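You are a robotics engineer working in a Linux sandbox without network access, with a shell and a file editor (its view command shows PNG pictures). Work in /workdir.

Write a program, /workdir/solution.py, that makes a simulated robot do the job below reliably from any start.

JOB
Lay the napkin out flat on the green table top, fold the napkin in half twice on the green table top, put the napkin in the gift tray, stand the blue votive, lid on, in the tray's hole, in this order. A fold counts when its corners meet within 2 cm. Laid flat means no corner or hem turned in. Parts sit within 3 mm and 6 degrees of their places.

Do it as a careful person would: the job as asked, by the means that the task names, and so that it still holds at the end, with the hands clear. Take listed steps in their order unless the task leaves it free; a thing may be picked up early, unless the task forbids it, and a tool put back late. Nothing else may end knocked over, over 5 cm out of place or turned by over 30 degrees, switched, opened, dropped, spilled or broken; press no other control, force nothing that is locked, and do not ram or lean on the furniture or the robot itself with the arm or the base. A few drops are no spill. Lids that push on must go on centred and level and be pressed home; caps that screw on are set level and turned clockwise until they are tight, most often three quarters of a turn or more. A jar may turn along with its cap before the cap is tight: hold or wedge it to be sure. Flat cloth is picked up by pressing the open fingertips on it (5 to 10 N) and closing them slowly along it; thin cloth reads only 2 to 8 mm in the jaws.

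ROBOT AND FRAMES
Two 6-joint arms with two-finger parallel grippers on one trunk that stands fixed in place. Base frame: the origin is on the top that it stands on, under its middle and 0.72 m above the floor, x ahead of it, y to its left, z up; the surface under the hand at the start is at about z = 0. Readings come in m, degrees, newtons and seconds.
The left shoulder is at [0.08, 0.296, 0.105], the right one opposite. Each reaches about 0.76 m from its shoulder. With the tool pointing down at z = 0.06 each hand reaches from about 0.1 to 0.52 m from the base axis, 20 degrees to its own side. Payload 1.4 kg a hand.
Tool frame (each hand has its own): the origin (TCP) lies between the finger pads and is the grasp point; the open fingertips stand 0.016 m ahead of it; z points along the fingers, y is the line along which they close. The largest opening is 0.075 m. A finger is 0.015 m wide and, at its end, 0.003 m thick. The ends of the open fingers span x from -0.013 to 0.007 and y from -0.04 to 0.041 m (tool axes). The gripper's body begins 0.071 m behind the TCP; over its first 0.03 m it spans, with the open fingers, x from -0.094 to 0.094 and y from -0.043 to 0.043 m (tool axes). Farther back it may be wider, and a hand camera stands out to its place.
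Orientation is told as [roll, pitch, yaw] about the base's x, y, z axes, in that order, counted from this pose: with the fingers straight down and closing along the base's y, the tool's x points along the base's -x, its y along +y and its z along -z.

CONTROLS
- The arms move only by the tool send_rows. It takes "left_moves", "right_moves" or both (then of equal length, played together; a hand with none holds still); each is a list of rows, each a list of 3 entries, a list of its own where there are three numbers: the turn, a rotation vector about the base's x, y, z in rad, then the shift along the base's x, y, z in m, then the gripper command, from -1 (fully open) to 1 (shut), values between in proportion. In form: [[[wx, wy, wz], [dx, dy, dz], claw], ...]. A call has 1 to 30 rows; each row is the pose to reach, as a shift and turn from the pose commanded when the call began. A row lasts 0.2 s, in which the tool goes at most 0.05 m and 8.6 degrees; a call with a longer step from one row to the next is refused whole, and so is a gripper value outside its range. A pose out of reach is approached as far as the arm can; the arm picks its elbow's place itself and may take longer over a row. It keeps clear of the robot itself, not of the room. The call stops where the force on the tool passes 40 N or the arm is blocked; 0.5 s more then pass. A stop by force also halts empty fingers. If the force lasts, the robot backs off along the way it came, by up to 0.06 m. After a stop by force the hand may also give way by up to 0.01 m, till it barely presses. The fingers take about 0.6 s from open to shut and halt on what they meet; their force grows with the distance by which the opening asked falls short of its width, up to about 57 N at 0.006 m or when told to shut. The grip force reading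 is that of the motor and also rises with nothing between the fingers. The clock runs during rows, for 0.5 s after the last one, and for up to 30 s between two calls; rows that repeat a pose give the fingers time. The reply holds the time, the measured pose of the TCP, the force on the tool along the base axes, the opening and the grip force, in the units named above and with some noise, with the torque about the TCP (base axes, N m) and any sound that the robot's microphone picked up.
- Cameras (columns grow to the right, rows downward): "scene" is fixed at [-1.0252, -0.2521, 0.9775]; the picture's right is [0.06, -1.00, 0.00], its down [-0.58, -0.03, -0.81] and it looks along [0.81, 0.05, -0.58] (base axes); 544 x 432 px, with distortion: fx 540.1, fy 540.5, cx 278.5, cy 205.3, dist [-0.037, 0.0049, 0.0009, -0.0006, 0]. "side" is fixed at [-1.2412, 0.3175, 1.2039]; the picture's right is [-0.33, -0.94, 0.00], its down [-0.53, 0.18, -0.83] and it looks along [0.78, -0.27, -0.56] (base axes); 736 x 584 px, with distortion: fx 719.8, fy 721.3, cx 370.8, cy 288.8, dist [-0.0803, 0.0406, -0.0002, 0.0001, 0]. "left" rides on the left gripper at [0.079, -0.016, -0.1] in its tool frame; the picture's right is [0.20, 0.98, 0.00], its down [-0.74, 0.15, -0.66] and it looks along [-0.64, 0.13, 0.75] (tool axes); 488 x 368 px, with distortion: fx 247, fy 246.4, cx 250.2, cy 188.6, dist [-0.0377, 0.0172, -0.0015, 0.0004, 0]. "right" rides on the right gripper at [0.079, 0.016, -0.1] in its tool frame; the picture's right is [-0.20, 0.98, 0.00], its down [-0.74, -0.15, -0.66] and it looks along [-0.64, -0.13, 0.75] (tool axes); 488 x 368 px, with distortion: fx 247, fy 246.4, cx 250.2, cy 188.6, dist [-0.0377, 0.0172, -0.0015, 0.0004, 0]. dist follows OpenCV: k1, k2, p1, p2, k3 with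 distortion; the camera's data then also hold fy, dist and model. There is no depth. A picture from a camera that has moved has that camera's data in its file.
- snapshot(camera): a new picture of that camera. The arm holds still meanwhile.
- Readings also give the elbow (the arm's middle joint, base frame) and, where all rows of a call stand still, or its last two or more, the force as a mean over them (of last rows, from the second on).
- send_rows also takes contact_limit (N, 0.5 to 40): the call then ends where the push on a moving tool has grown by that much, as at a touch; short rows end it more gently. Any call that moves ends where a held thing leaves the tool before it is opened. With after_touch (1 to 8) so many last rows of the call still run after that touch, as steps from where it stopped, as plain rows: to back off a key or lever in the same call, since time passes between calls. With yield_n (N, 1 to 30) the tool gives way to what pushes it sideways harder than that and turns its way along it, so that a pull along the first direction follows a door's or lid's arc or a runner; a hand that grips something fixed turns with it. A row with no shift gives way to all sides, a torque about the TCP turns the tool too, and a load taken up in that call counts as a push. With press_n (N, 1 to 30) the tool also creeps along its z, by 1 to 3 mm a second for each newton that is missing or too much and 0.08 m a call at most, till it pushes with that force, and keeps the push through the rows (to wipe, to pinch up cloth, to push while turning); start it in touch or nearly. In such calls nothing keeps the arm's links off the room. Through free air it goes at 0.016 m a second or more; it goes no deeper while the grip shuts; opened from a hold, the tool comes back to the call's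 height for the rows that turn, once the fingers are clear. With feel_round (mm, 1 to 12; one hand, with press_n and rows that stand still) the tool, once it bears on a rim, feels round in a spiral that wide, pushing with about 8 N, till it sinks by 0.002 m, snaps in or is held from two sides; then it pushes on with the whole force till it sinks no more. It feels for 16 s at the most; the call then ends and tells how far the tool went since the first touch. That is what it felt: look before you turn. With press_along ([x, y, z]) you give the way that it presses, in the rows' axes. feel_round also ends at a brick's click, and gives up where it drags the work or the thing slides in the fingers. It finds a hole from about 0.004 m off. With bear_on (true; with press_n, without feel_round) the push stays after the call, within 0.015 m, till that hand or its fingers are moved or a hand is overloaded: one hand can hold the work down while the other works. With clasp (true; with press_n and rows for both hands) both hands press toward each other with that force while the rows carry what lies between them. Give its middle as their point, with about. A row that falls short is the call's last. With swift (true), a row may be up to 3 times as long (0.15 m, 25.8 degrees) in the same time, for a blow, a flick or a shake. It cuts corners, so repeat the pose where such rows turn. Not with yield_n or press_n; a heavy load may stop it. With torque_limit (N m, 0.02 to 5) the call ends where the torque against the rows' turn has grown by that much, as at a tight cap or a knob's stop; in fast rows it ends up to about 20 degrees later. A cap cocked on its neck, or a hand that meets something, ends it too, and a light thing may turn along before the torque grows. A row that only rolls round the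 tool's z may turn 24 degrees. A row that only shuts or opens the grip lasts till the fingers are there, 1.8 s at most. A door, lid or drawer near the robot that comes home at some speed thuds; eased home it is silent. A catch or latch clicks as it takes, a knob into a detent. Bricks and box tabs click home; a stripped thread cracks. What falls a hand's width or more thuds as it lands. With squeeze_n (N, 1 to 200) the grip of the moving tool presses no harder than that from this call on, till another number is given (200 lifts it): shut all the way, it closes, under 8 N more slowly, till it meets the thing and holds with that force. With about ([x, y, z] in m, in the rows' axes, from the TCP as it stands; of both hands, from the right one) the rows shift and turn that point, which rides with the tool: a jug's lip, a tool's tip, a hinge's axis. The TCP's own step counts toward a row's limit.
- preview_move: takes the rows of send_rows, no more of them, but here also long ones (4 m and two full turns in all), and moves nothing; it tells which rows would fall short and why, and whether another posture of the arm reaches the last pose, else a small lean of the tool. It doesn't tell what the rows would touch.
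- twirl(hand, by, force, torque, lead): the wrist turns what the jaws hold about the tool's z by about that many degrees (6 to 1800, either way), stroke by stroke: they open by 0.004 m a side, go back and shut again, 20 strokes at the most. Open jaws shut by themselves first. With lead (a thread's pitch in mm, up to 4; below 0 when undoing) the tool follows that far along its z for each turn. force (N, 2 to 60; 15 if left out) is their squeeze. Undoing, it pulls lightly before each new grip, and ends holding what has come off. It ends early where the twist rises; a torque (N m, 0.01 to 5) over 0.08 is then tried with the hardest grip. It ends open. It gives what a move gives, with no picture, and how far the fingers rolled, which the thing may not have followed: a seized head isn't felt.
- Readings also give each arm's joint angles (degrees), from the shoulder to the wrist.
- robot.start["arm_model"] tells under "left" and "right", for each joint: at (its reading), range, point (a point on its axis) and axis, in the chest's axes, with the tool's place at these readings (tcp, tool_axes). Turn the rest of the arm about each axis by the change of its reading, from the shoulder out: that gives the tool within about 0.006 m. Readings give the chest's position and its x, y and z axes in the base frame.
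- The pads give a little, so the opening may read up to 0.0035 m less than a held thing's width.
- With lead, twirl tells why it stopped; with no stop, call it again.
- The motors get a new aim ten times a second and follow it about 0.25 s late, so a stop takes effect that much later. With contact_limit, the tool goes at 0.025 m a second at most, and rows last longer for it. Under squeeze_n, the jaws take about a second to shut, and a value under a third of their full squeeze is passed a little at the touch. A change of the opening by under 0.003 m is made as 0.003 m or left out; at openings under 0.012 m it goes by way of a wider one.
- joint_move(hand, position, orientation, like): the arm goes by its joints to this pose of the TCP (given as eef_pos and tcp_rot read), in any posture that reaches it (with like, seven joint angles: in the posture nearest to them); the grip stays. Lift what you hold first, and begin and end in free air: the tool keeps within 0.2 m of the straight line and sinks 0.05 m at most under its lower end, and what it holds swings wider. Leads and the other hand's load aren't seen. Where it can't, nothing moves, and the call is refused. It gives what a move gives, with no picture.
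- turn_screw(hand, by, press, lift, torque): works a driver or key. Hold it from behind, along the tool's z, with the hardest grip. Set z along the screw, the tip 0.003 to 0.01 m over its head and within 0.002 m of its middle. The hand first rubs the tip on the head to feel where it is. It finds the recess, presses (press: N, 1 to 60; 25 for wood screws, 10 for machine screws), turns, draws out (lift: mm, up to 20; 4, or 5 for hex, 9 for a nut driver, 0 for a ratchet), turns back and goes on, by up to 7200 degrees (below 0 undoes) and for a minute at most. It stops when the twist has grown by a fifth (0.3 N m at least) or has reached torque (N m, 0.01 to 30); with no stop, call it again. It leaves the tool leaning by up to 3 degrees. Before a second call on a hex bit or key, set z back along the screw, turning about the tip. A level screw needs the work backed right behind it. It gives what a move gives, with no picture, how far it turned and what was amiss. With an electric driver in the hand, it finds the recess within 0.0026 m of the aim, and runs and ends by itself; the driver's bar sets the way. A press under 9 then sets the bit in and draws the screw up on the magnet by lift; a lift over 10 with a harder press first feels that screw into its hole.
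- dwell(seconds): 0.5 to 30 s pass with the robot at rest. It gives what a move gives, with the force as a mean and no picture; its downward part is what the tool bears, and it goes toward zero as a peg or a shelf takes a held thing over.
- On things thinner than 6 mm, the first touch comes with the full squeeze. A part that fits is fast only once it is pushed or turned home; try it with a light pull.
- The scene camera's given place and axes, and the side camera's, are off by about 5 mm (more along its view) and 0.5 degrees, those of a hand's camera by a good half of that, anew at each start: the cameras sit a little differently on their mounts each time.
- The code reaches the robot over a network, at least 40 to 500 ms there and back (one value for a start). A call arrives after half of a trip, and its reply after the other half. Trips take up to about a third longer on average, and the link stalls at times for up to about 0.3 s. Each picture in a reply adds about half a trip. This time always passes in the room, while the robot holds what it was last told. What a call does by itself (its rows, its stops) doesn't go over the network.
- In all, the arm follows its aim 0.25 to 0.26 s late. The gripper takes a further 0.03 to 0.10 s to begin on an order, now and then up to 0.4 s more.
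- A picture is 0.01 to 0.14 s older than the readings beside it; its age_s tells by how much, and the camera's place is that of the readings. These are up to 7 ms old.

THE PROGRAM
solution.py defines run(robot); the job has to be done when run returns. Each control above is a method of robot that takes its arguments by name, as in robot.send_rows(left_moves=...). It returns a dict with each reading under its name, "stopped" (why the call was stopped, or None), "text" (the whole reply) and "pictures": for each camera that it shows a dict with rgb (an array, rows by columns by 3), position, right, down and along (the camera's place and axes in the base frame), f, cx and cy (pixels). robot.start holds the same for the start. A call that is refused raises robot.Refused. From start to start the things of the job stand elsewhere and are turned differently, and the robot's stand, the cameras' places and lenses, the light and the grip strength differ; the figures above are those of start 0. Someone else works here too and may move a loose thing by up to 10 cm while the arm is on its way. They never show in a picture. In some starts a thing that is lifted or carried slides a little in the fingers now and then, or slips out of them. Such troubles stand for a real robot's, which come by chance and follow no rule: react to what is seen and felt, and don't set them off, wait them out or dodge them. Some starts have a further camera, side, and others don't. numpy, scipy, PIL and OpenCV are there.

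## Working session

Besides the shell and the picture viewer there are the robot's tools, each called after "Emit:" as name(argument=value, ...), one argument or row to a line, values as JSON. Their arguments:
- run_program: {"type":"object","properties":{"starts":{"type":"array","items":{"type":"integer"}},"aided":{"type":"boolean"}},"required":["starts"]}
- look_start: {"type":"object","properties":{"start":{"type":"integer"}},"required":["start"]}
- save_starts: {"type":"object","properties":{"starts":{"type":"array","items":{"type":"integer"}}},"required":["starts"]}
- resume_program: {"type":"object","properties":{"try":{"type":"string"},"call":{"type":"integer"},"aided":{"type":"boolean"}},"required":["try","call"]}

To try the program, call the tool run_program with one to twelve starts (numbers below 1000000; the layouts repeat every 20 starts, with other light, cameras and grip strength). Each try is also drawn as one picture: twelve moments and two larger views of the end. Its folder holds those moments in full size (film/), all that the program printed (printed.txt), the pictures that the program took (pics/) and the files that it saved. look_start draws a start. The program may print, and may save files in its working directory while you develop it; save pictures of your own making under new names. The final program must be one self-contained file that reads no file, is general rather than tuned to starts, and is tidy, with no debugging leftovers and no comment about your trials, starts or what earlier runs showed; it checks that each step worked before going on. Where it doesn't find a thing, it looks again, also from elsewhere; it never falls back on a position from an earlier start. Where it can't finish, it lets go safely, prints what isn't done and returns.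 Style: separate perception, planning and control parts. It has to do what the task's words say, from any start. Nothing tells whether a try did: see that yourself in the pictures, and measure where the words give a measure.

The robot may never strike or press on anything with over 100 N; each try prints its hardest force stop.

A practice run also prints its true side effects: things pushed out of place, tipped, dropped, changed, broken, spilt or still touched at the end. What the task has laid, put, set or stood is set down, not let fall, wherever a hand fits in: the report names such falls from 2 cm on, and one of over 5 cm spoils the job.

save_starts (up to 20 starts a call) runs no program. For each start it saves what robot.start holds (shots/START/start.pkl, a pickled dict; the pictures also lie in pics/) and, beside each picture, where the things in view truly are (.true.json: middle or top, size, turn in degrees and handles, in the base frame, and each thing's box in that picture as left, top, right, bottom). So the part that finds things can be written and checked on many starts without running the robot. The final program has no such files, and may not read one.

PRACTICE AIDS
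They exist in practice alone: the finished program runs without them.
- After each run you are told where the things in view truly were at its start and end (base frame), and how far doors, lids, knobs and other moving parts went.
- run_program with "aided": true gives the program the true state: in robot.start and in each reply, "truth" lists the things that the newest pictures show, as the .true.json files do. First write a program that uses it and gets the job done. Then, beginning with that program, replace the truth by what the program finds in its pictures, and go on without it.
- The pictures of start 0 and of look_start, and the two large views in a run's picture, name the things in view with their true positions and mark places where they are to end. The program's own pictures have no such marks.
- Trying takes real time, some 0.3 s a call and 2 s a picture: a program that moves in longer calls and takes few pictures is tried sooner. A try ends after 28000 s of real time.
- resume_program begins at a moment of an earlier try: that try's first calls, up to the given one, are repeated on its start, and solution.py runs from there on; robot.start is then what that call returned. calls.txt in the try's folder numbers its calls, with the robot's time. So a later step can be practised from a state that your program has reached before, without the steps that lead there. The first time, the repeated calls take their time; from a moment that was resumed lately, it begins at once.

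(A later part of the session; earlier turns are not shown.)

View /workdir/view/a.png

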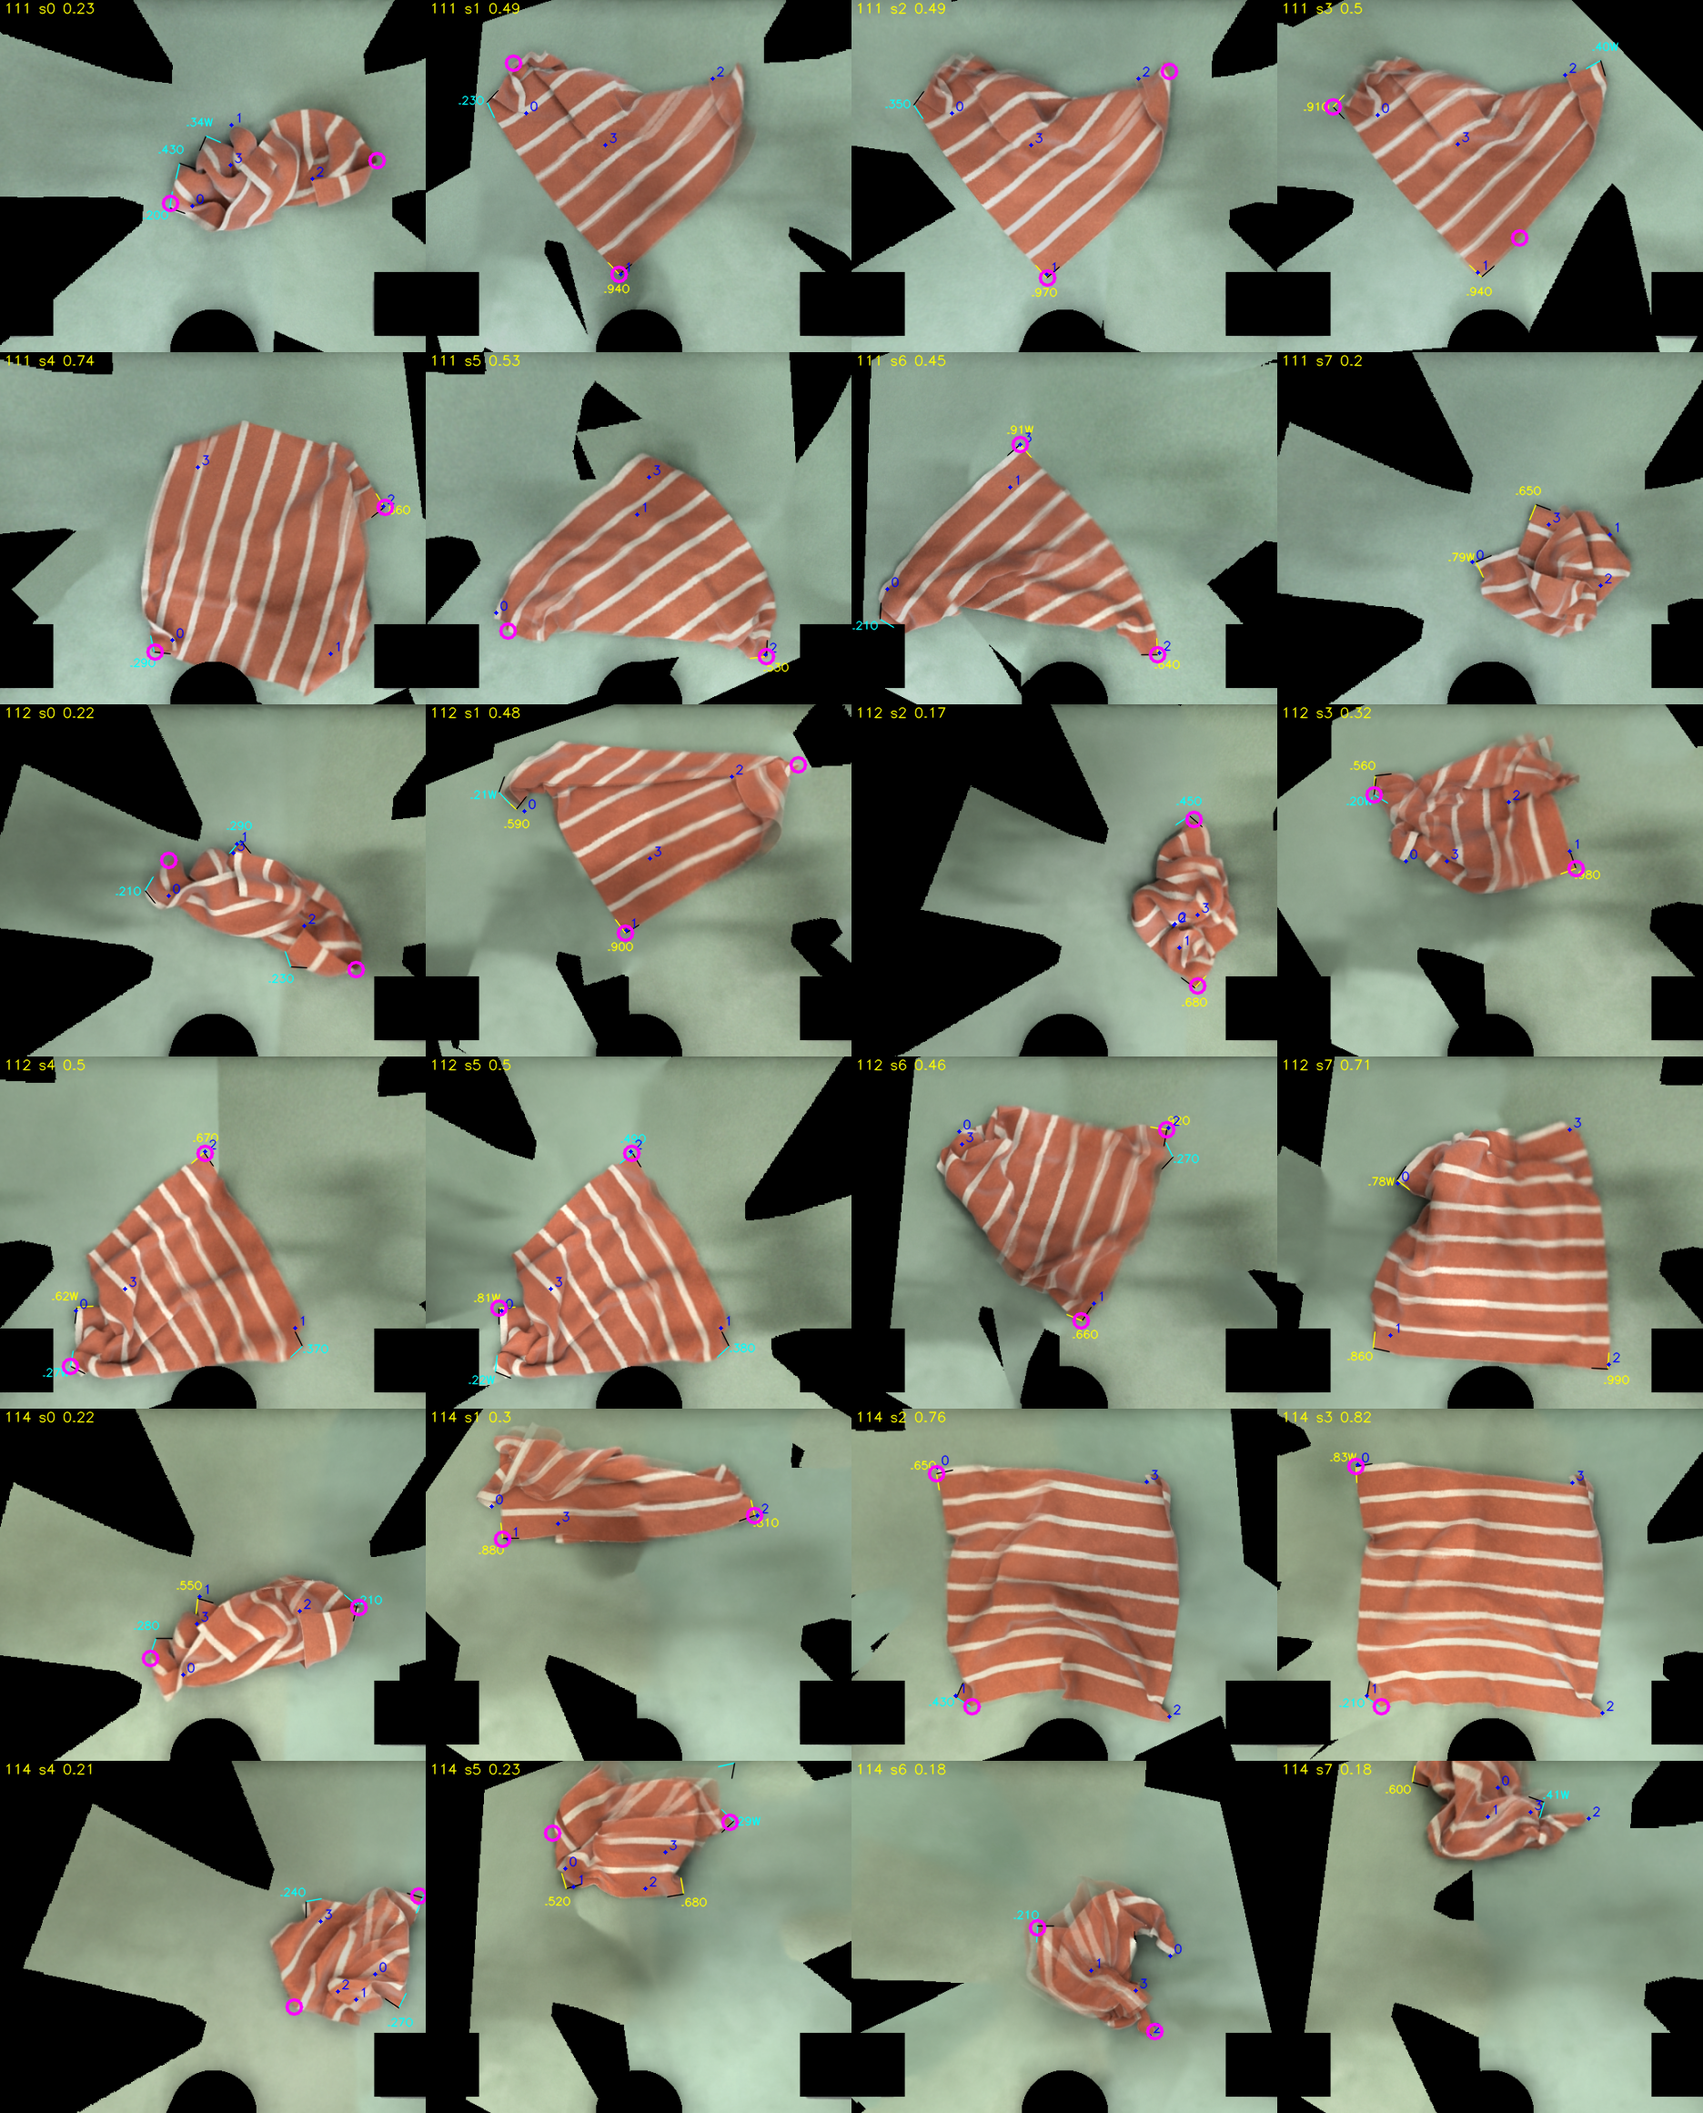

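```bash
cd /workdir && ls runs/056_start112; sed -n 24,33p runs/056_start112/calls.txt | cut -c1-300; for s in 111 112 114 116 117 118; do echo == $s; tail -n +41 runs/056_start$s/log.txt | cut -c1-200; done; cat lib/dev.py
```

```text
calib.pkl
calls.txt
film
film.png
log.txt
pics
printed.txt
shots.pkl
solution.py
24 53.4 s send_rows
25 56.5 s send_rows
26 60.4 s send_rows
27 63.0 s send_rows
28 64.5 s send_rows
29 68.0 s send_rows
30 70.5 s send_rows
31 72.0 s send_rows
32 75.1 s send_rows
33 75.2 s snapshot
== 111
   ! send_rows 191.1 stopped in row 16 (left hand): the held thing left the tool; the commanded pose is now the measured one []
   go: stopped in row 16 (left hand): the held thing left the tool; {'l': [213, 107, 296], 'r': [206, -121, 294]}
   through failed 0.0 0.0019 [213, 107, 296] [206, -121, 294]
 spread FAILED t205 #95
SURVEY s7 t209 #99 views 2 area 0.20 [128, 152, 137, 146] 0.2 0.79W1:0 0.65O1:-
    true [[174, 22, 13], [207, -146, 1], [145, -135, 34], [220, -72, 2]] [172, 71, 103, 105] 171
FLAT False 0.2 t209 #99
== 112
   pinch l t176 #81 [122, 143] lean -8 yaw 3 tip [126, 130, 5] 0.0015 OK
   pinch r t176 #81 [290, 27] lean -16 yaw 39 tip [289, 43, 4] 0.0017 OK
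   stretch True [-4, 176, 0] [-0.6, -0.9, -3.3] [-0.2, 0.7, -2.8]
SURVEY s6 t199 #91 views 3 area 0.47 [270, 238, 107, 275] 0.46 0.92O1:2 0.66O0:- 0.27O1:-
    true [[338, 128, 6], [128, -36, 1], [343, -127, 3], [323, 125, 1]] [266, 233, 253, 16] 266
SPREAD CC promise 0.75 width 0.255-0.312 trail 1 cost 2.56 [[107, -21], [341, -125]] askew [0, -30]
   pinch l t214 #97 [135, -31] lean 0 yaw -123 tip [147, -32, 3] 0.0017 OK
   pinch r t214 #97 [322, -105] lean -31 yaw 51 tip [319, -91, 5] 0.0019 OK
   stretch True [2, 202, 0] [0.5, -4.1, 1.6] [0.0, 3.1, -3.8]
SURVEY s7 t244 #109 views 4 area 0.73 [300, 227, 256, 301] 0.71 0.99O1:2 0.86O0:- 0.78W1:0
    true [[275, 113, 18], [90, 122, 1], [54, -145, 8], [341, -97, 1]] [186, 270, 291, 221] 340
FLAT False 0.71 t244 #109
== 114
   ! send_rows 204.8 stopped in row 9 (left hand): the force on the tool passed its limit at 49 N (the readings are from after the stop); the commanded pose is now the measured one []
   go: stopped in row 9 (left hand): the force on the tool passed i {'l': [191, -59, 138]}
   go: fell short {'r': [149, -83, 6]}
 spread FAILED t219 #94
SURVEY s6 t228 #100 views 3 area 0.19 [160, 150, 133, 134] 0.18 0.21O1:- 0.05O1:2 0.05W1:0
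    true [[192, -129, 7], [174, -33, 1], [95, -104, 2], [149, -87, 1]] [98, 106, 57, 60] 106
SPREAD pp promise 0.50 width 0.191-0.372 trail -1 cost 5.05 [[100, -110], [226, 33]] askew [30, -30]
   pinch l t240 #105 [199, 7] lean 16 yaw -50 tip [177, 26, 7] 0.0027 OK
   pinch r t240 #105 [112, -77] lean -24 yaw 10 tip [121, -52, 9] 0.0022 OK
   stretch True [-3, 120, 1] [0.0, -1.0, 0.8] [0.2, -0.7, -3.1]
SURVEY s7 t266 #113 views 2 area 0.18 [118, 240, 134, 150] 0.18 0.61O0:- 0.41W0:- 0.04O1:2
    true [[397, -9, 7], [362, 3, 1], [359, -121, 6], [367, -49, 1]] [37, 124, 73, 50] 124
FLAT False 0.18 t266 #113
== 116
SURVEY s6 t193 #90 views 4 area 0.86 [306, 286, 291, 285] 0.82 0.90O1:2 0.82O0:1 0.21W1:-
    true [[304, 150, 1], [77, 162, 1], [60, -146, 1], [272, -80, 1]] [227, 308, 222, 232] 384
SPREAD CC promise 0.84 width 0.312-0.312 trail 1 cost 0.33 [[76, 164], [59, -152]] askew [0, 0]
   pinch l t203 #95 [77, 133] lean 0 yaw -26 tip [70, 133, 5] 0.0 FAIL
   pinch r t203 #95 [68, -122] lean 8 yaw -1 tip [60, -119, 5] 0.0018 FAIL
 spread FAILED t206 #96
SURVEY s7 t214 #102 views 3 area 0.86 [317, 284, 288, 283] 0.82 0.83O0:1 0.21O1:2 0.20W1:-
    true [[304, 150, 1], [74, 158, 1], [55, -139, 1], [272, -80, 1]] [230, 298, 225, 232] 381
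FLAT False 0.82 t214 #102
FOLD t214 #102
   pinch l t231 #107 [209, 126] lean -14 yaw -89 tip [211, 122, 5] 0.0016 OK
   pinch r t231 #107 [213, -121] lean -14 yaw 91 tip [214, -117, 5] 0.0083 OK
 fold done True t240 #111
SURVEY s8 t248 #116 views 3 area 0.46 [146, 318, 136, 310] 0.44 0.56O1:0 0.54O1:- 0.43O0:-
    true [[265, 172, 1], [221, 171, 1], [233, -141, 1], [262, -133, 11]] [44, 312, 32, 305] 315
FOLD1 True [44, 30] [[121, -141], [268, -141], [263, 176], [127, 169]] t248 #116
FOLD t248 #116
   layers t272 #123 [240, 18] tip [245, 19, 13] 0.0026 49.9 True
   pinch l t280 #126 [140, 16] lean 0 yaw -179 tip [145, 18, 5] 0.0021 OK
 fold done True t289 #130
SURVEY s9 t296 #135 views 3 area 0.25 [144, 175, 155, 146] 0.24 0.96O1:- 0.82W0:- 0.81W0:- 0.78O1:- 0.03W0:1 0.01W1:0
    true [[265, 21, 7], [254, 29, 6], [220, 32, 10], [257, 21, 1]] [14, 34, 40, 10] 46
FOLD2 True 46 [[120, -126], [264, -131], [268, 44], [114, 20]] t296 #135
   found tray t301 #138 [209, -674, 1] tip [220, -732, 259] 0.075 lid [34, -772, 15] 0 dle [19, -480, 27] 0
SURVEY s10 t332 #148 views 2 area 0.25 [147, 177, 159, 147] 0.25 0.94O1:- 0.83W0:- 0.57W0:- 0.02W0:0
    true [[304, -131, 2], [280, -117, 6], [246, -120, 10], [285, -123, 1]] [28, 34, 40, 21] 59
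DELIVER t340 #149
   pinch r t348 #153 [229, -276] lean 0 yaw -83 tip [249, -270, 2] 0.0035 OK
 deliver done True t358 #157
TRAY True 86 [[303, -664, 7], [290, -644, 9], [277, -648, 26], [222, -636, 8]] t362 #159
== 117
   pinch l t181 #81 [295, -8] lean -16 yaw -77 tip [289, -17, 5] 0.0017 OK
   pinch r t181 #81 [149, -28] lean 16 yaw 117 tip [166, -37, 6] 0.0022 OK
   stretch False [6, 220, 4] [0.3, -2.4, 2.1] [0.7, -0.7, 2.3]
SURVEY s6 t210 #94 views 4 area 0.47 [224, 221, 183, 320] 0.45 0.64O1:-
    true [[258, -13, 7], [75, -173, 1], [145, -14, 1], [88, 96, 1]] [243, 174, 124, 202] 269
SPREAD pC promise 0.34 width 0.309-0.332 trail 1 cost 0.81 [[46, 125], [61, -183]] askew [-15, 0]
   ! send_rows 217.7  ["right hand out of reach, approached as far as the arm can: row 1 (row 1: the arm would meet the robot's body; short by 0.007 m and 0.0 degrees)"]
   go: fell short {'l': [65, 96, 53], 'r': [58, -154, 62]}
   pinch l t218 #98 [68, 96] lean 8 yaw -12 tip [65, 96, 53] 0.0625 FAIL
   pinch r t218 #98 [61, -150] lean -8 yaw 25 tip [58, -154, 62] 0.0615 FAIL
 spread FAILED t218 #98
SURVEY s7 t226 #104 views 3 area 0.47 [222, 211, 175, 328] 0.45 0.69O1:-
    true [[258, -13, 7], [75, -173, 1], [145, -14, 1], [88, 96, 1]] [243, 174, 124, 202] 269
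FLAT False 0.45 t226 #104
== 118
    true [[29, 130, 3], [114, -138, 1], [358, -153, 1], [336, 156, 1]] [281, 244, 310, 308] 434
SPREAD pC promise 0.64 width 0.286-0.332 trail 1 cost 3.10 [[70, -111], [353, -151]] askew [15, 15]
   pinch l t256 #102 [107, -103] lean -31 yaw -83 tip [115, -111, 10] 0.0016 OK
   pinch r t256 #102 [327, -138] lean 24 yaw 113 tip [315, -152, 3] 0.0016 OK
   stretch False [-1, 227, 1] [-1.4, -4.6, -1.5] [-1.0, 4.1, 2.9]
   go: fell short {'l': [383, 158, 297], 'r': [373, -69, 296]}
   through failed 0.0016 0.0016 [383, 158, 297] [373, -69, 296]
   go: fell short {'l': [201, 69, 48]}
   ! send_rows 280.1 stopped in row 11 (right hand): the force on the tool passed its limit at 40 N (the readings are from after the stop); the commanded pose is now the measured on []
   go: stopped in row 11 (right hand): the force on the tool passed {'r': [119, -56, 6]}
 spread FAILED t286 #111
SURVEY s7 t290 #115 views 2 area 0.43 [198, 187, 175, 325] 0.42 0.75O1:0 0.61W0:3 0.39O0:2
    true [[306, 160, 5], [272, -22, 1], [117, -93, 1], [333, -98, 1]] [185, 170, 216, 259] 316
FLAT False 0.42 t290 #115
import pickle, glob, numpy as np, builtins, time, copy
for f in sorted(glob.glob('/workdir/src/[a-y]_*.py')): exec(compile(open(f).read(),f,'exec'))
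np.set_printoptions(precision=3,suppress=True,linewidth=170)
S0=pickle.load(open('/workdir/shots/0/start.pkl','rb'));MODEL=S0['arm_model']
R=np.radians
def log(*a,**k):
    with open('log.txt','a') as f: builtins.print(*a,file=f,**k)
def slim(r): return {k:v for k,v in r.items() if k not in('pictures','text','arm_model','truth')}
class DevEyes(Eyes):
    """saves every prepared view"""
    def __init__(s,m,start): s.shots=[];s.tag='start';s.truth=start.get('truth');super().__init__(m,start)
    def picture(s,c):
        r=s.motion.robot.snapshot(camera=c);s.truth=r.get('truth');return s._prepare(c,r['pictures'][c])
    def _prepare(s,c,p):
        v=super()._prepare(c,p)
        rec=dict(cam=c,tag=s.tag,pic=p,truth=s.truth,state=slim(s.motion.reply),place=v.place,axes=v.axes,free=np.packbits(v.free),tint=v.colours.tint)
        with open('shots.pkl','ab') as f: pickle.dump(rec,f)
        v.index=len(s.shots);s.shots.append(1);return v
    def nap(s):
        for t in s.truth or []:
            if t['name']=='napkin':return t
def load_shots(run):
    out=[]
    with open(f'/workdir/runs/{run}/shots.pkl','rb') as f:
        while True:
            try: out.append(pickle.load(f))
            except EOFError: break
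    return out[0] if isinstance(out[0],list) else out
def view_of(s):
    v=View(s['pic'])
    if 'place' in s:
        v.place,v.axes=s['place'],s['axes'];v.free=np.unpackbits(s['free'])[:v.free.size].reshape(v.free.shape)>0
    v.colours=Colours(v,s.get('tint'));return v
def truth_of(s,name='napkin'):
    for t in s['truth'] or []:
        if t['name']==name and 'centre' in t:return t
def say(m,h,tag=''):
    L=m.reply;log(tag,h,L['clock'],'aim',m.aim(h)[0],'tip',m.tip(h)[0],'F',L[h+'_force'],'open',L[h+'_opening'],L[h+'_gripper_force'],(L['stopped'] or '')[:70])
```

```bash
cd /workdir && python lib/sv.py 056 116,117,118 4 0.9; cat src/i_cloth.py
```

```text
SIDE = 0.312                             # the napkin
STRIPE_PERIOD, STRIPE_WIDTH = 0.039, 0.0097


class TopView:
    """A picture laid onto a level plane, one cell a millimetre; x runs along the columns."""

    CELL = 0.001

    def __init__(self, view, centre, reach, z=0.001):
        self.view, self.z = view, z
        self.origin = np.asarray(centre[:2], float) - reach
        steps = np.arange(0, 2 * reach, self.CELL)
        self.points = np.dstack(np.meshgrid(steps + self.origin[0], steps + self.origin[1], [z]))
        self.pixels = view.project(self.points).astype(np.float32)
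        self.seen = view.shows(self.pixels)
        self.red, self.blue, self.light = (self.layer(x) for x in (view.colours.red, view.colours.blue, view.colours.light))

    def layer(self, image):
        return cv2.remap(image, self.pixels, None, cv2.INTER_LINEAR)

    def at(self, layer, xy):
        return sample_at(layer.astype(np.float32, copy=False), (np.asarray(xy) - self.origin) / self.CELL)

    def outline(self, mask):
        """The mask's outer contours, anticlockwise, with points a millimetre apart."""
        loops = []
        for contour in cv2.findContours(mask.astype(np.uint8), cv2.RETR_EXTERNAL, cv2.CHAIN_APPROX_NONE)[0]:
            if len(contour) > 40:
                points = ndimage.gaussian_filter1d(contour[::-1, 0] * self.CELL + self.origin, 1.2, axis=0, mode="wrap")
                arc = np.r_[0, np.cumsum(np.linalg.norm(np.diff(points, axis=0), axis=1))]
                even = np.arange(0, arc[-1], self.CELL)
                loops.append(np.c_[np.interp(even, arc, points[:, 0]), np.interp(even, arc, points[:, 1])])
        return loops


class Corner:
    """A pointed place of the cloth's outline. `sides` are the directions of its two edges, the
    cloth lying to the left of the first; `score` tells how much it looks like a corner of the napkin."""

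    def __init__(self, point, sides, score, hem, hemmed_side, eye):
        self.point, self.sides, self.score = point, sides, score
        self.hem, self.hemmed_side = hem, hemmed_side     # white hem or not; the side that the stripes run along
        self.eye = eye

    @property
    def inward(self):
        return unit(self.sides.sum(0))


class ClothView(TopView):
    """The napkin in one picture."""

    def __init__(self, view, centre, reach, open_table, z=0.001):
        super().__init__(view, centre, reach, z)
        self.seen &= open_table(self.points, view.place)
        self._mend_clipping()
        orange = (self.red > 0.5) & (self.blue > -0.45 * self.red) & self.seen
        orange = cv2.morphologyEx(orange.astype(np.uint8), cv2.MORPH_OPEN, np.ones((3, 3), np.uint8))
        near = cv2.distanceTransform(1 - orange, cv2.DIST_L2, 3) < 0.016 / self.CELL
        self.cloth = ndimage.binary_opening((self.red > 0.135) & near & self.seen, iterations=2)
        self.table = self.seen & (self.red < 0.135)
        self.area = self.cloth.sum() * self.CELL ** 2

    def _mend_clipping(self):
        """Where the picture clips, white stripes lose their hue, and glare on the table looks like them."""
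        level = self.layer(self.view.colours.brightest)
        disc = cv2.getStructuringElement(cv2.MORPH_ELLIPSE, (17, 17))
        glare = cv2.morphologyEx(((level > 226) & (self.red < 0.3)).astype(np.uint8), cv2.MORPH_OPEN, disc)
        glare = ndimage.binary_dilation(glare, iterations=6) & (self.red < 0.3)
        self.red = np.where(glare, 0.0, np.maximum(self.red, 0.25 * np.clip((level - 226) / 20, 0, 1))).astype(np.float32)

    def edge_line(self, points):
        """A point and the direction of the line through a piece of outline, and how far the piece strays from it."""
        along = unit(points[-1] - points[0])
        outward, steps = np.array([along[1], -along[0]]), np.arange(-0.005, 0.0041, 0.0005)
        points = points + half_way(self.at(self.red, points[:, None] + steps[:, None] * outward), steps)[:, None] * outward
        middle = points.mean(0)
        direction = np.linalg.svd(points - middle, full_matrices=False)[2][0]
        direction *= np.sign(direction @ along)
        return middle, direction, float(np.std((points - middle) @ left_of(direction)))

    def corners(self):
        found = []
        for loop in self.outline(self.cloth):
            ahead, behind = np.roll(loop, -11, 0) - loop, np.roll(loop, 11, 0) - loop
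            angle = (np.arctan2(behind[:, 1], behind[:, 0]) - np.arctan2(ahead[:, 1], ahead[:, 0])) % (2 * np.pi)
            for i in np.nonzero((angle == ndimage.minimum_filter1d(angle, 21, mode="wrap")) & (angle < np.radians(135)))[0]:
                around = np.roll(loop, 30 - i, 0)[:61]
                outside = loop[i] + 0.006 * np.array([heading(a) for a in np.linspace(0, 6.28, 12)])
                if len(around) == 61 and self.at(self.seen, outside).min() > 0.5:
                    found.append(self._judge(around))
        return sorted(found, key=lambda c: -c.score)

    def _judge(self, around):
        """The corner at the middle of 61 points of outline."""
        (a, first, stray_a), (b, second, stray_b) = self.edge_line(around[35:50]), self.edge_line(around[11:26])
        sides, apex = np.array([first, -second]), around[30]
        angle = (bearing(sides[1]) - bearing(sides[0])) % (2 * np.pi)
        point = apex
        if np.radians(50) < angle < np.radians(140):
            point = crossing(a, first, b, second)
        blunt = max((apex - point) @ unit(sides.sum(0)) - 0.003, 0.0)
        if blunt > 0.003:
            point = apex
        steps = np.arange(0.003, 0.046, 0.0015)
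        u, v = np.meshgrid(steps, steps, indexing="ij")
        patch = point + u[..., None] * sides[0] + v[..., None] * sides[1]
        red = self.at(self.red, patch)
        whiteness = np.clip((np.percentile(red, 75) * 0.93 - red) / 0.36, 0, 1)
        weight = np.exp(-(u * u + v * v) / (2 * 0.02 ** 2)) * self.at(self.seen, patch)
        missing = np.average(red < 0.135, weights=weight + 1e-9)
        fits = []
        for hemmed_side, depth in enumerate((v, u)):
            for hem in (True, False):
                phase = wrap((depth if hem else -depth) - STRIPE_WIDTH / 2, STRIPE_PERIOD)
                phase = np.where(hem | (depth > STRIPE_WIDTH), phase, 1.0)
                white = np.clip((STRIPE_WIDTH / 2 - np.abs(phase)) / 0.004 + 0.5, 0, 1)
                fits.append((np.average(np.abs(white - whiteness), weights=weight + 1e-9), hem, hemmed_side))
        misfit, hem, hemmed_side = min(fits)
        faults = np.array([(angle - np.pi / 2) / np.radians(14), blunt / 0.002, max(stray_a, stray_b) / 0.0009,
                           misfit / 0.2, missing / 0.2])
        corner = Corner(point, sides, float(1 / (1 + 0.25 * faults @ faults) ** 2), hem, hemmed_side, self.view.place)
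        corner.faults = faults
        return corner


class ClothMap:
    """The napkin as several pictures show it together."""

    def __init__(self, centre, reach, open_table):
        self.centre, self.reach, self.open_table = centre, reach, open_table
        self.views = []

    def add(self, view):
        latest = ClothView(view, self.centre, self.reach, self.open_table)
        self.views.append(latest)
        self.table = np.any([v.table for v in self.views], axis=0)
        self.cloth = np.any([v.cloth for v in self.views], axis=0) & ~self.table
        if self.cloth.any():
            self.cloth &= largest_part(ndimage.binary_dilation(self.cloth, iterations=25))
        self.points = latest.points[self.cloth]
        self.area = self.cloth.sum() * latest.CELL ** 2

    def unseen_rim(self):
        """Points next to the cloth that no picture has shown yet."""
        grid = self.views[0]
        rim = ndimage.binary_dilation(self.cloth, iterations=10) & ~np.any([v.seen for v in self.views], axis=0)
        points = grid.points[rim]
        return points[self.open_table(points, np.array([0.2, 0.0, 1.0]))]

    def corners(self):
        """All pictures' corners, best first, each only once."""
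        kept = []
        for corner in sorted((c for v in self.views for c in v.corners()), key=lambda c: -c.score):
            if all(np.linalg.norm(corner.point - k.point) > 0.014 for k in kept):
                kept.append(corner)
        return kept

    def edge_from(self, corner, side):
        """The outline from a corner on, along one of its sides, for as long as it leads away from it."""
        loops = self.views[0].outline(self.cloth)
        if not loops:
            return np.zeros((0, 2))
        loop = min(loops, key=lambda points: np.linalg.norm(points - corner.point, axis=1).min())[::1 - 2 * side]
        points = np.roll(loop, -np.argmin(np.linalg.norm(loop - corner.point, axis=1)), 0)[:340]
        distance = np.linalg.norm(points - corner.point, axis=1)
        astray = np.nonzero((np.maximum.accumulate(distance) > distance + 0.006)
                            | (distance < 0.8 * np.arange(len(points)) * TopView.CELL - 0.012))[0]
        return points[:astray[0]] if len(astray) else points

    def has_moved(self, view, tolerance):
        """Whether a new picture shows bare table well inside the cloth's outline."""
        inside = cv2.distanceTransform(self.cloth.astype(np.uint8), cv2.DIST_L2, 3) > tolerance / TopView.CELL
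        seen = ClothView(view, self.centre, self.reach, self.open_table)
        steep = np.linalg.norm(seen.points - view.place, axis=-1) < 1.7 * view.place[2]
        return np.sum(inside & steep & seen.table) > 300

    def rectangle(self):
        """The smallest rectangle round the cloth: its corners, anticlockwise, and the share that the cloth fills."""
        box = cv2.boxPoints(cv2.minAreaRect(self.points[:, :2].astype(np.float32) * 1000)).astype(float) / 1000
        box = box[np.argsort([bearing(p - box.mean(0)) for p in box])]
        return box, self.area / np.prod(np.linalg.norm(box[1:3] - box[:2], axis=1) + TopView.CELL)

    def quadrangle(self):
        """Where the lines along the cloth's four sides meet: near right, far right, far left, near left."""
        box, outline = self.rectangle()[0], np.vstack(self.views[0].outline(self.cloth))
        lines = []
        for start, end in zip(box, np.roll(box, -1, 0)):
            along = unit(end - start)
            share, depth = (outline - start) @ along / np.linalg.norm(end - start), (outline - start) @ left_of(along)
            points = outline[(np.abs(share - 0.5) < 0.42) & (depth < 0.04)]
            line = cv2.fitLine(points.astype(np.float32) * 1000, cv2.DIST_L1, 0, 0.01, 0.01)[:, 0] if len(points) > 40 else None
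            lines.append((start, along) if line is None else (line[2:] / 1000, line[:2].astype(float)))
        return np.array([crossing(*lines[i - 1], *lines[i]) for i in range(4)])
```

View /workdir/view/a.png

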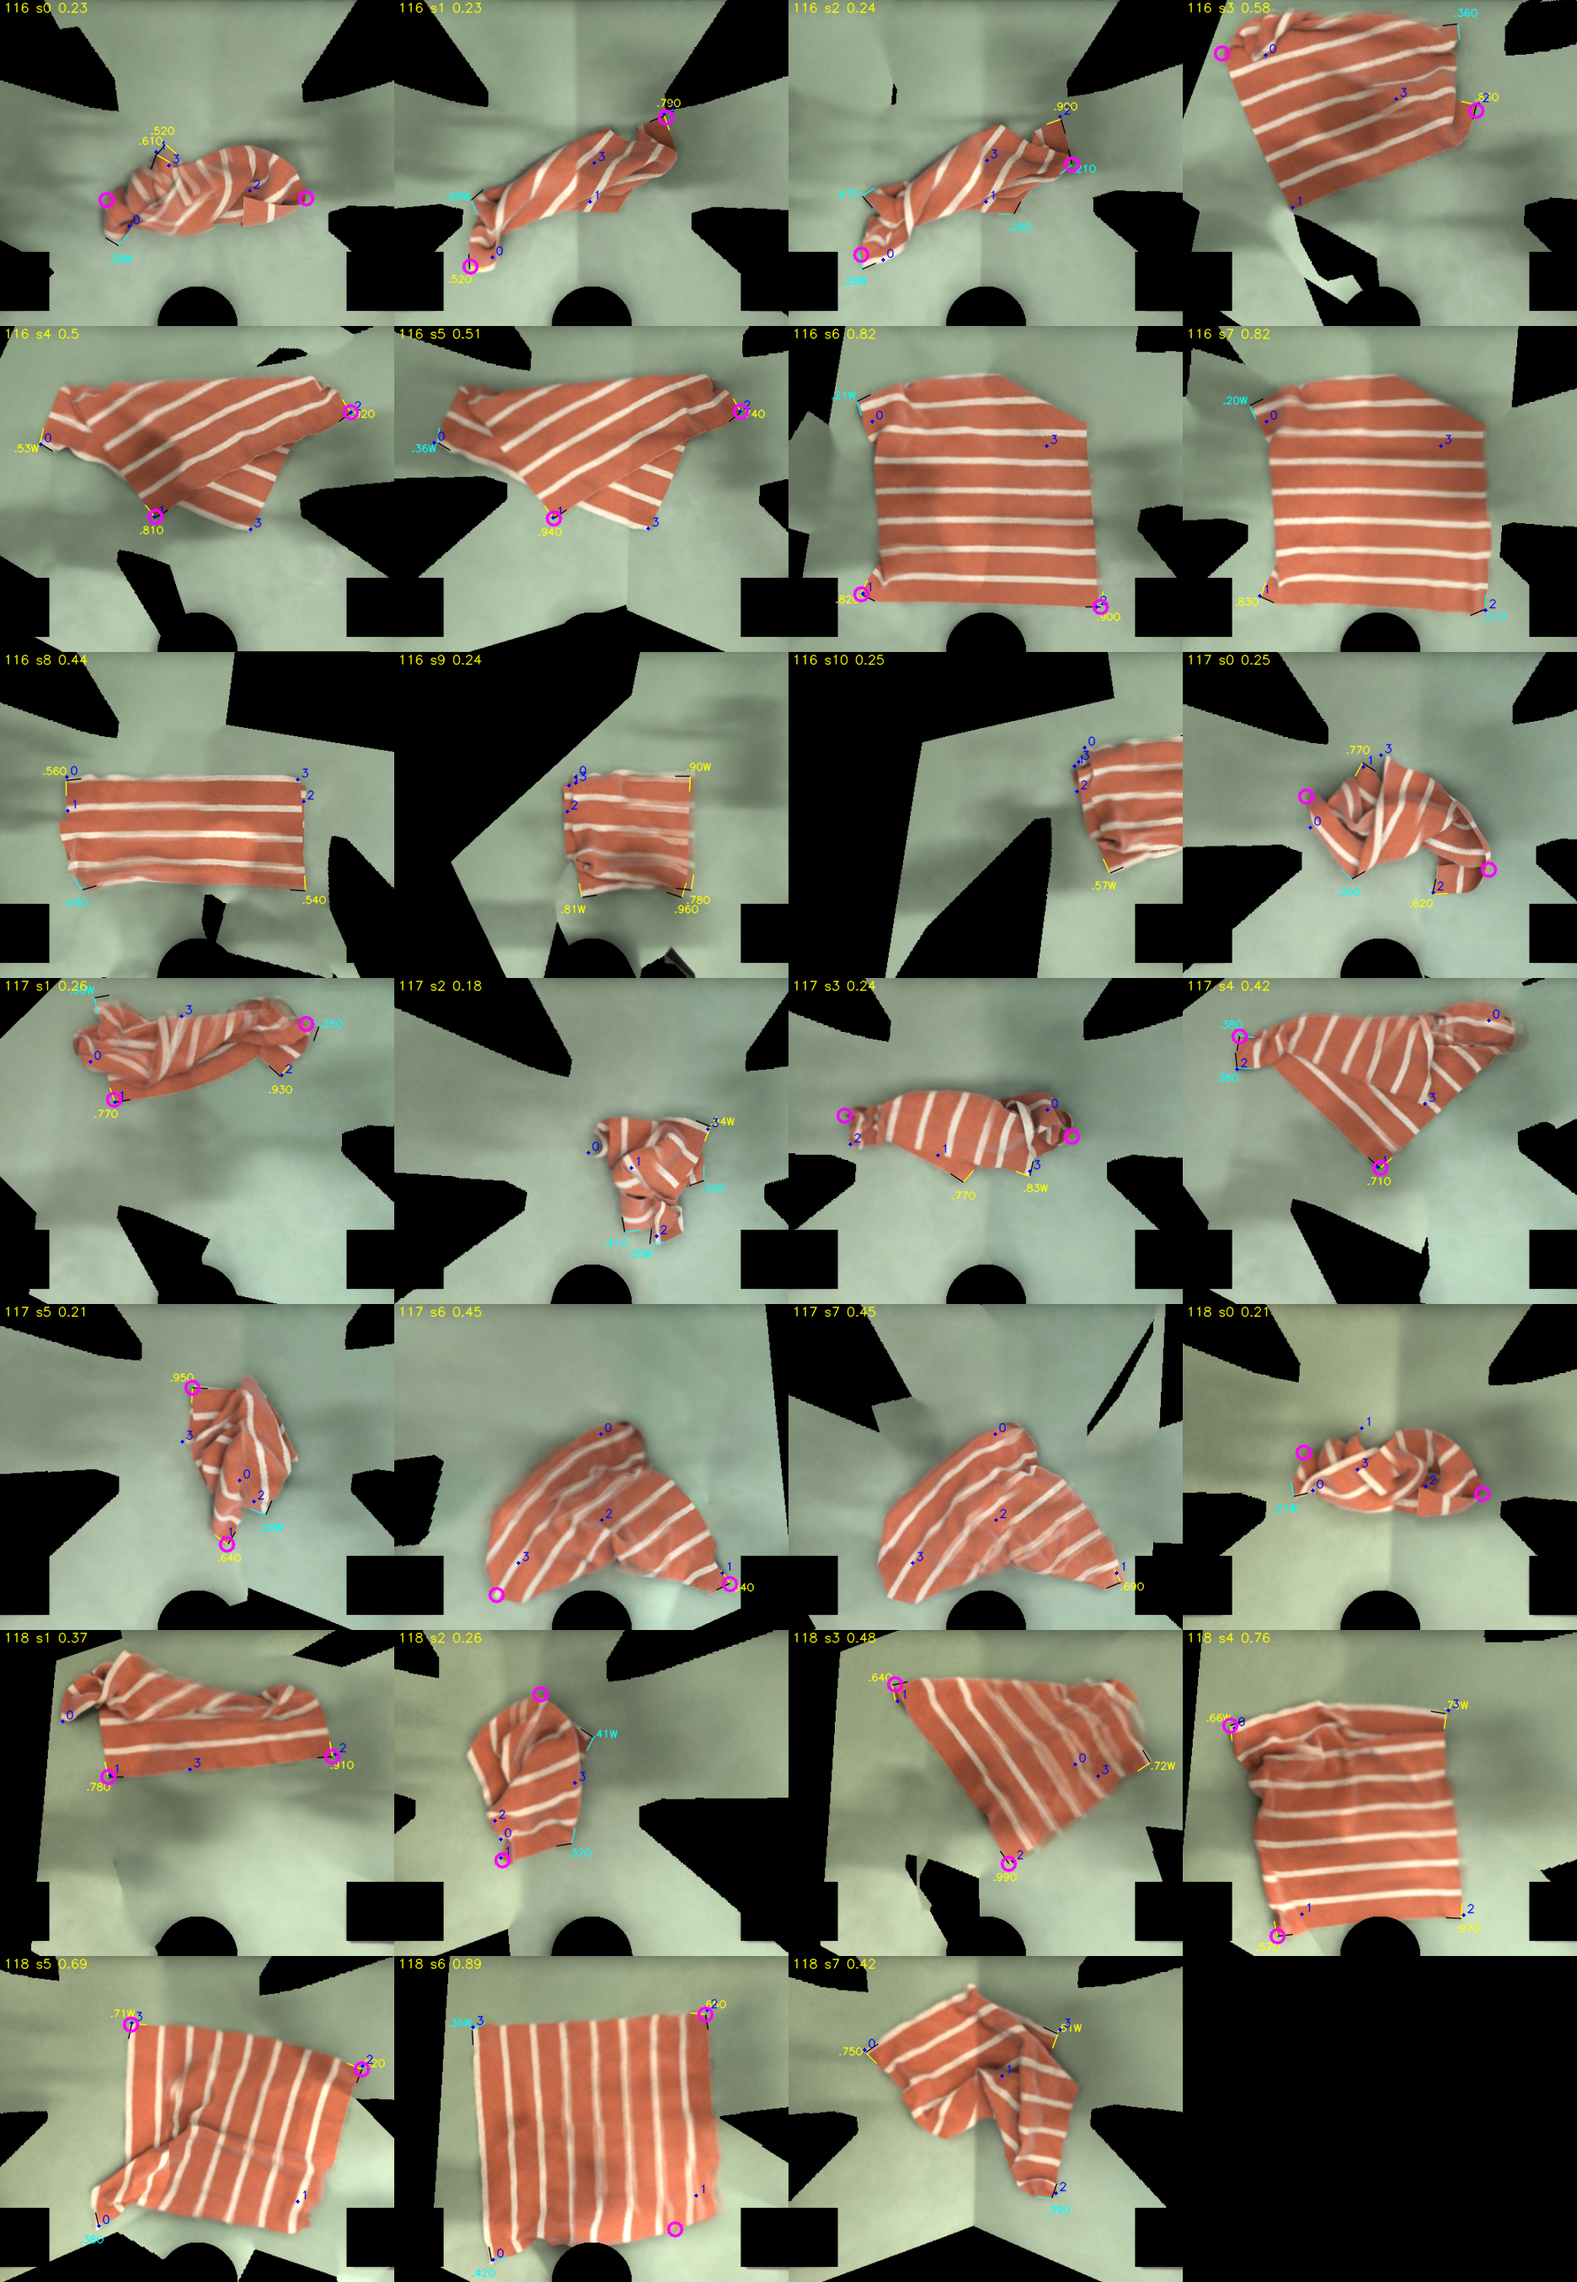

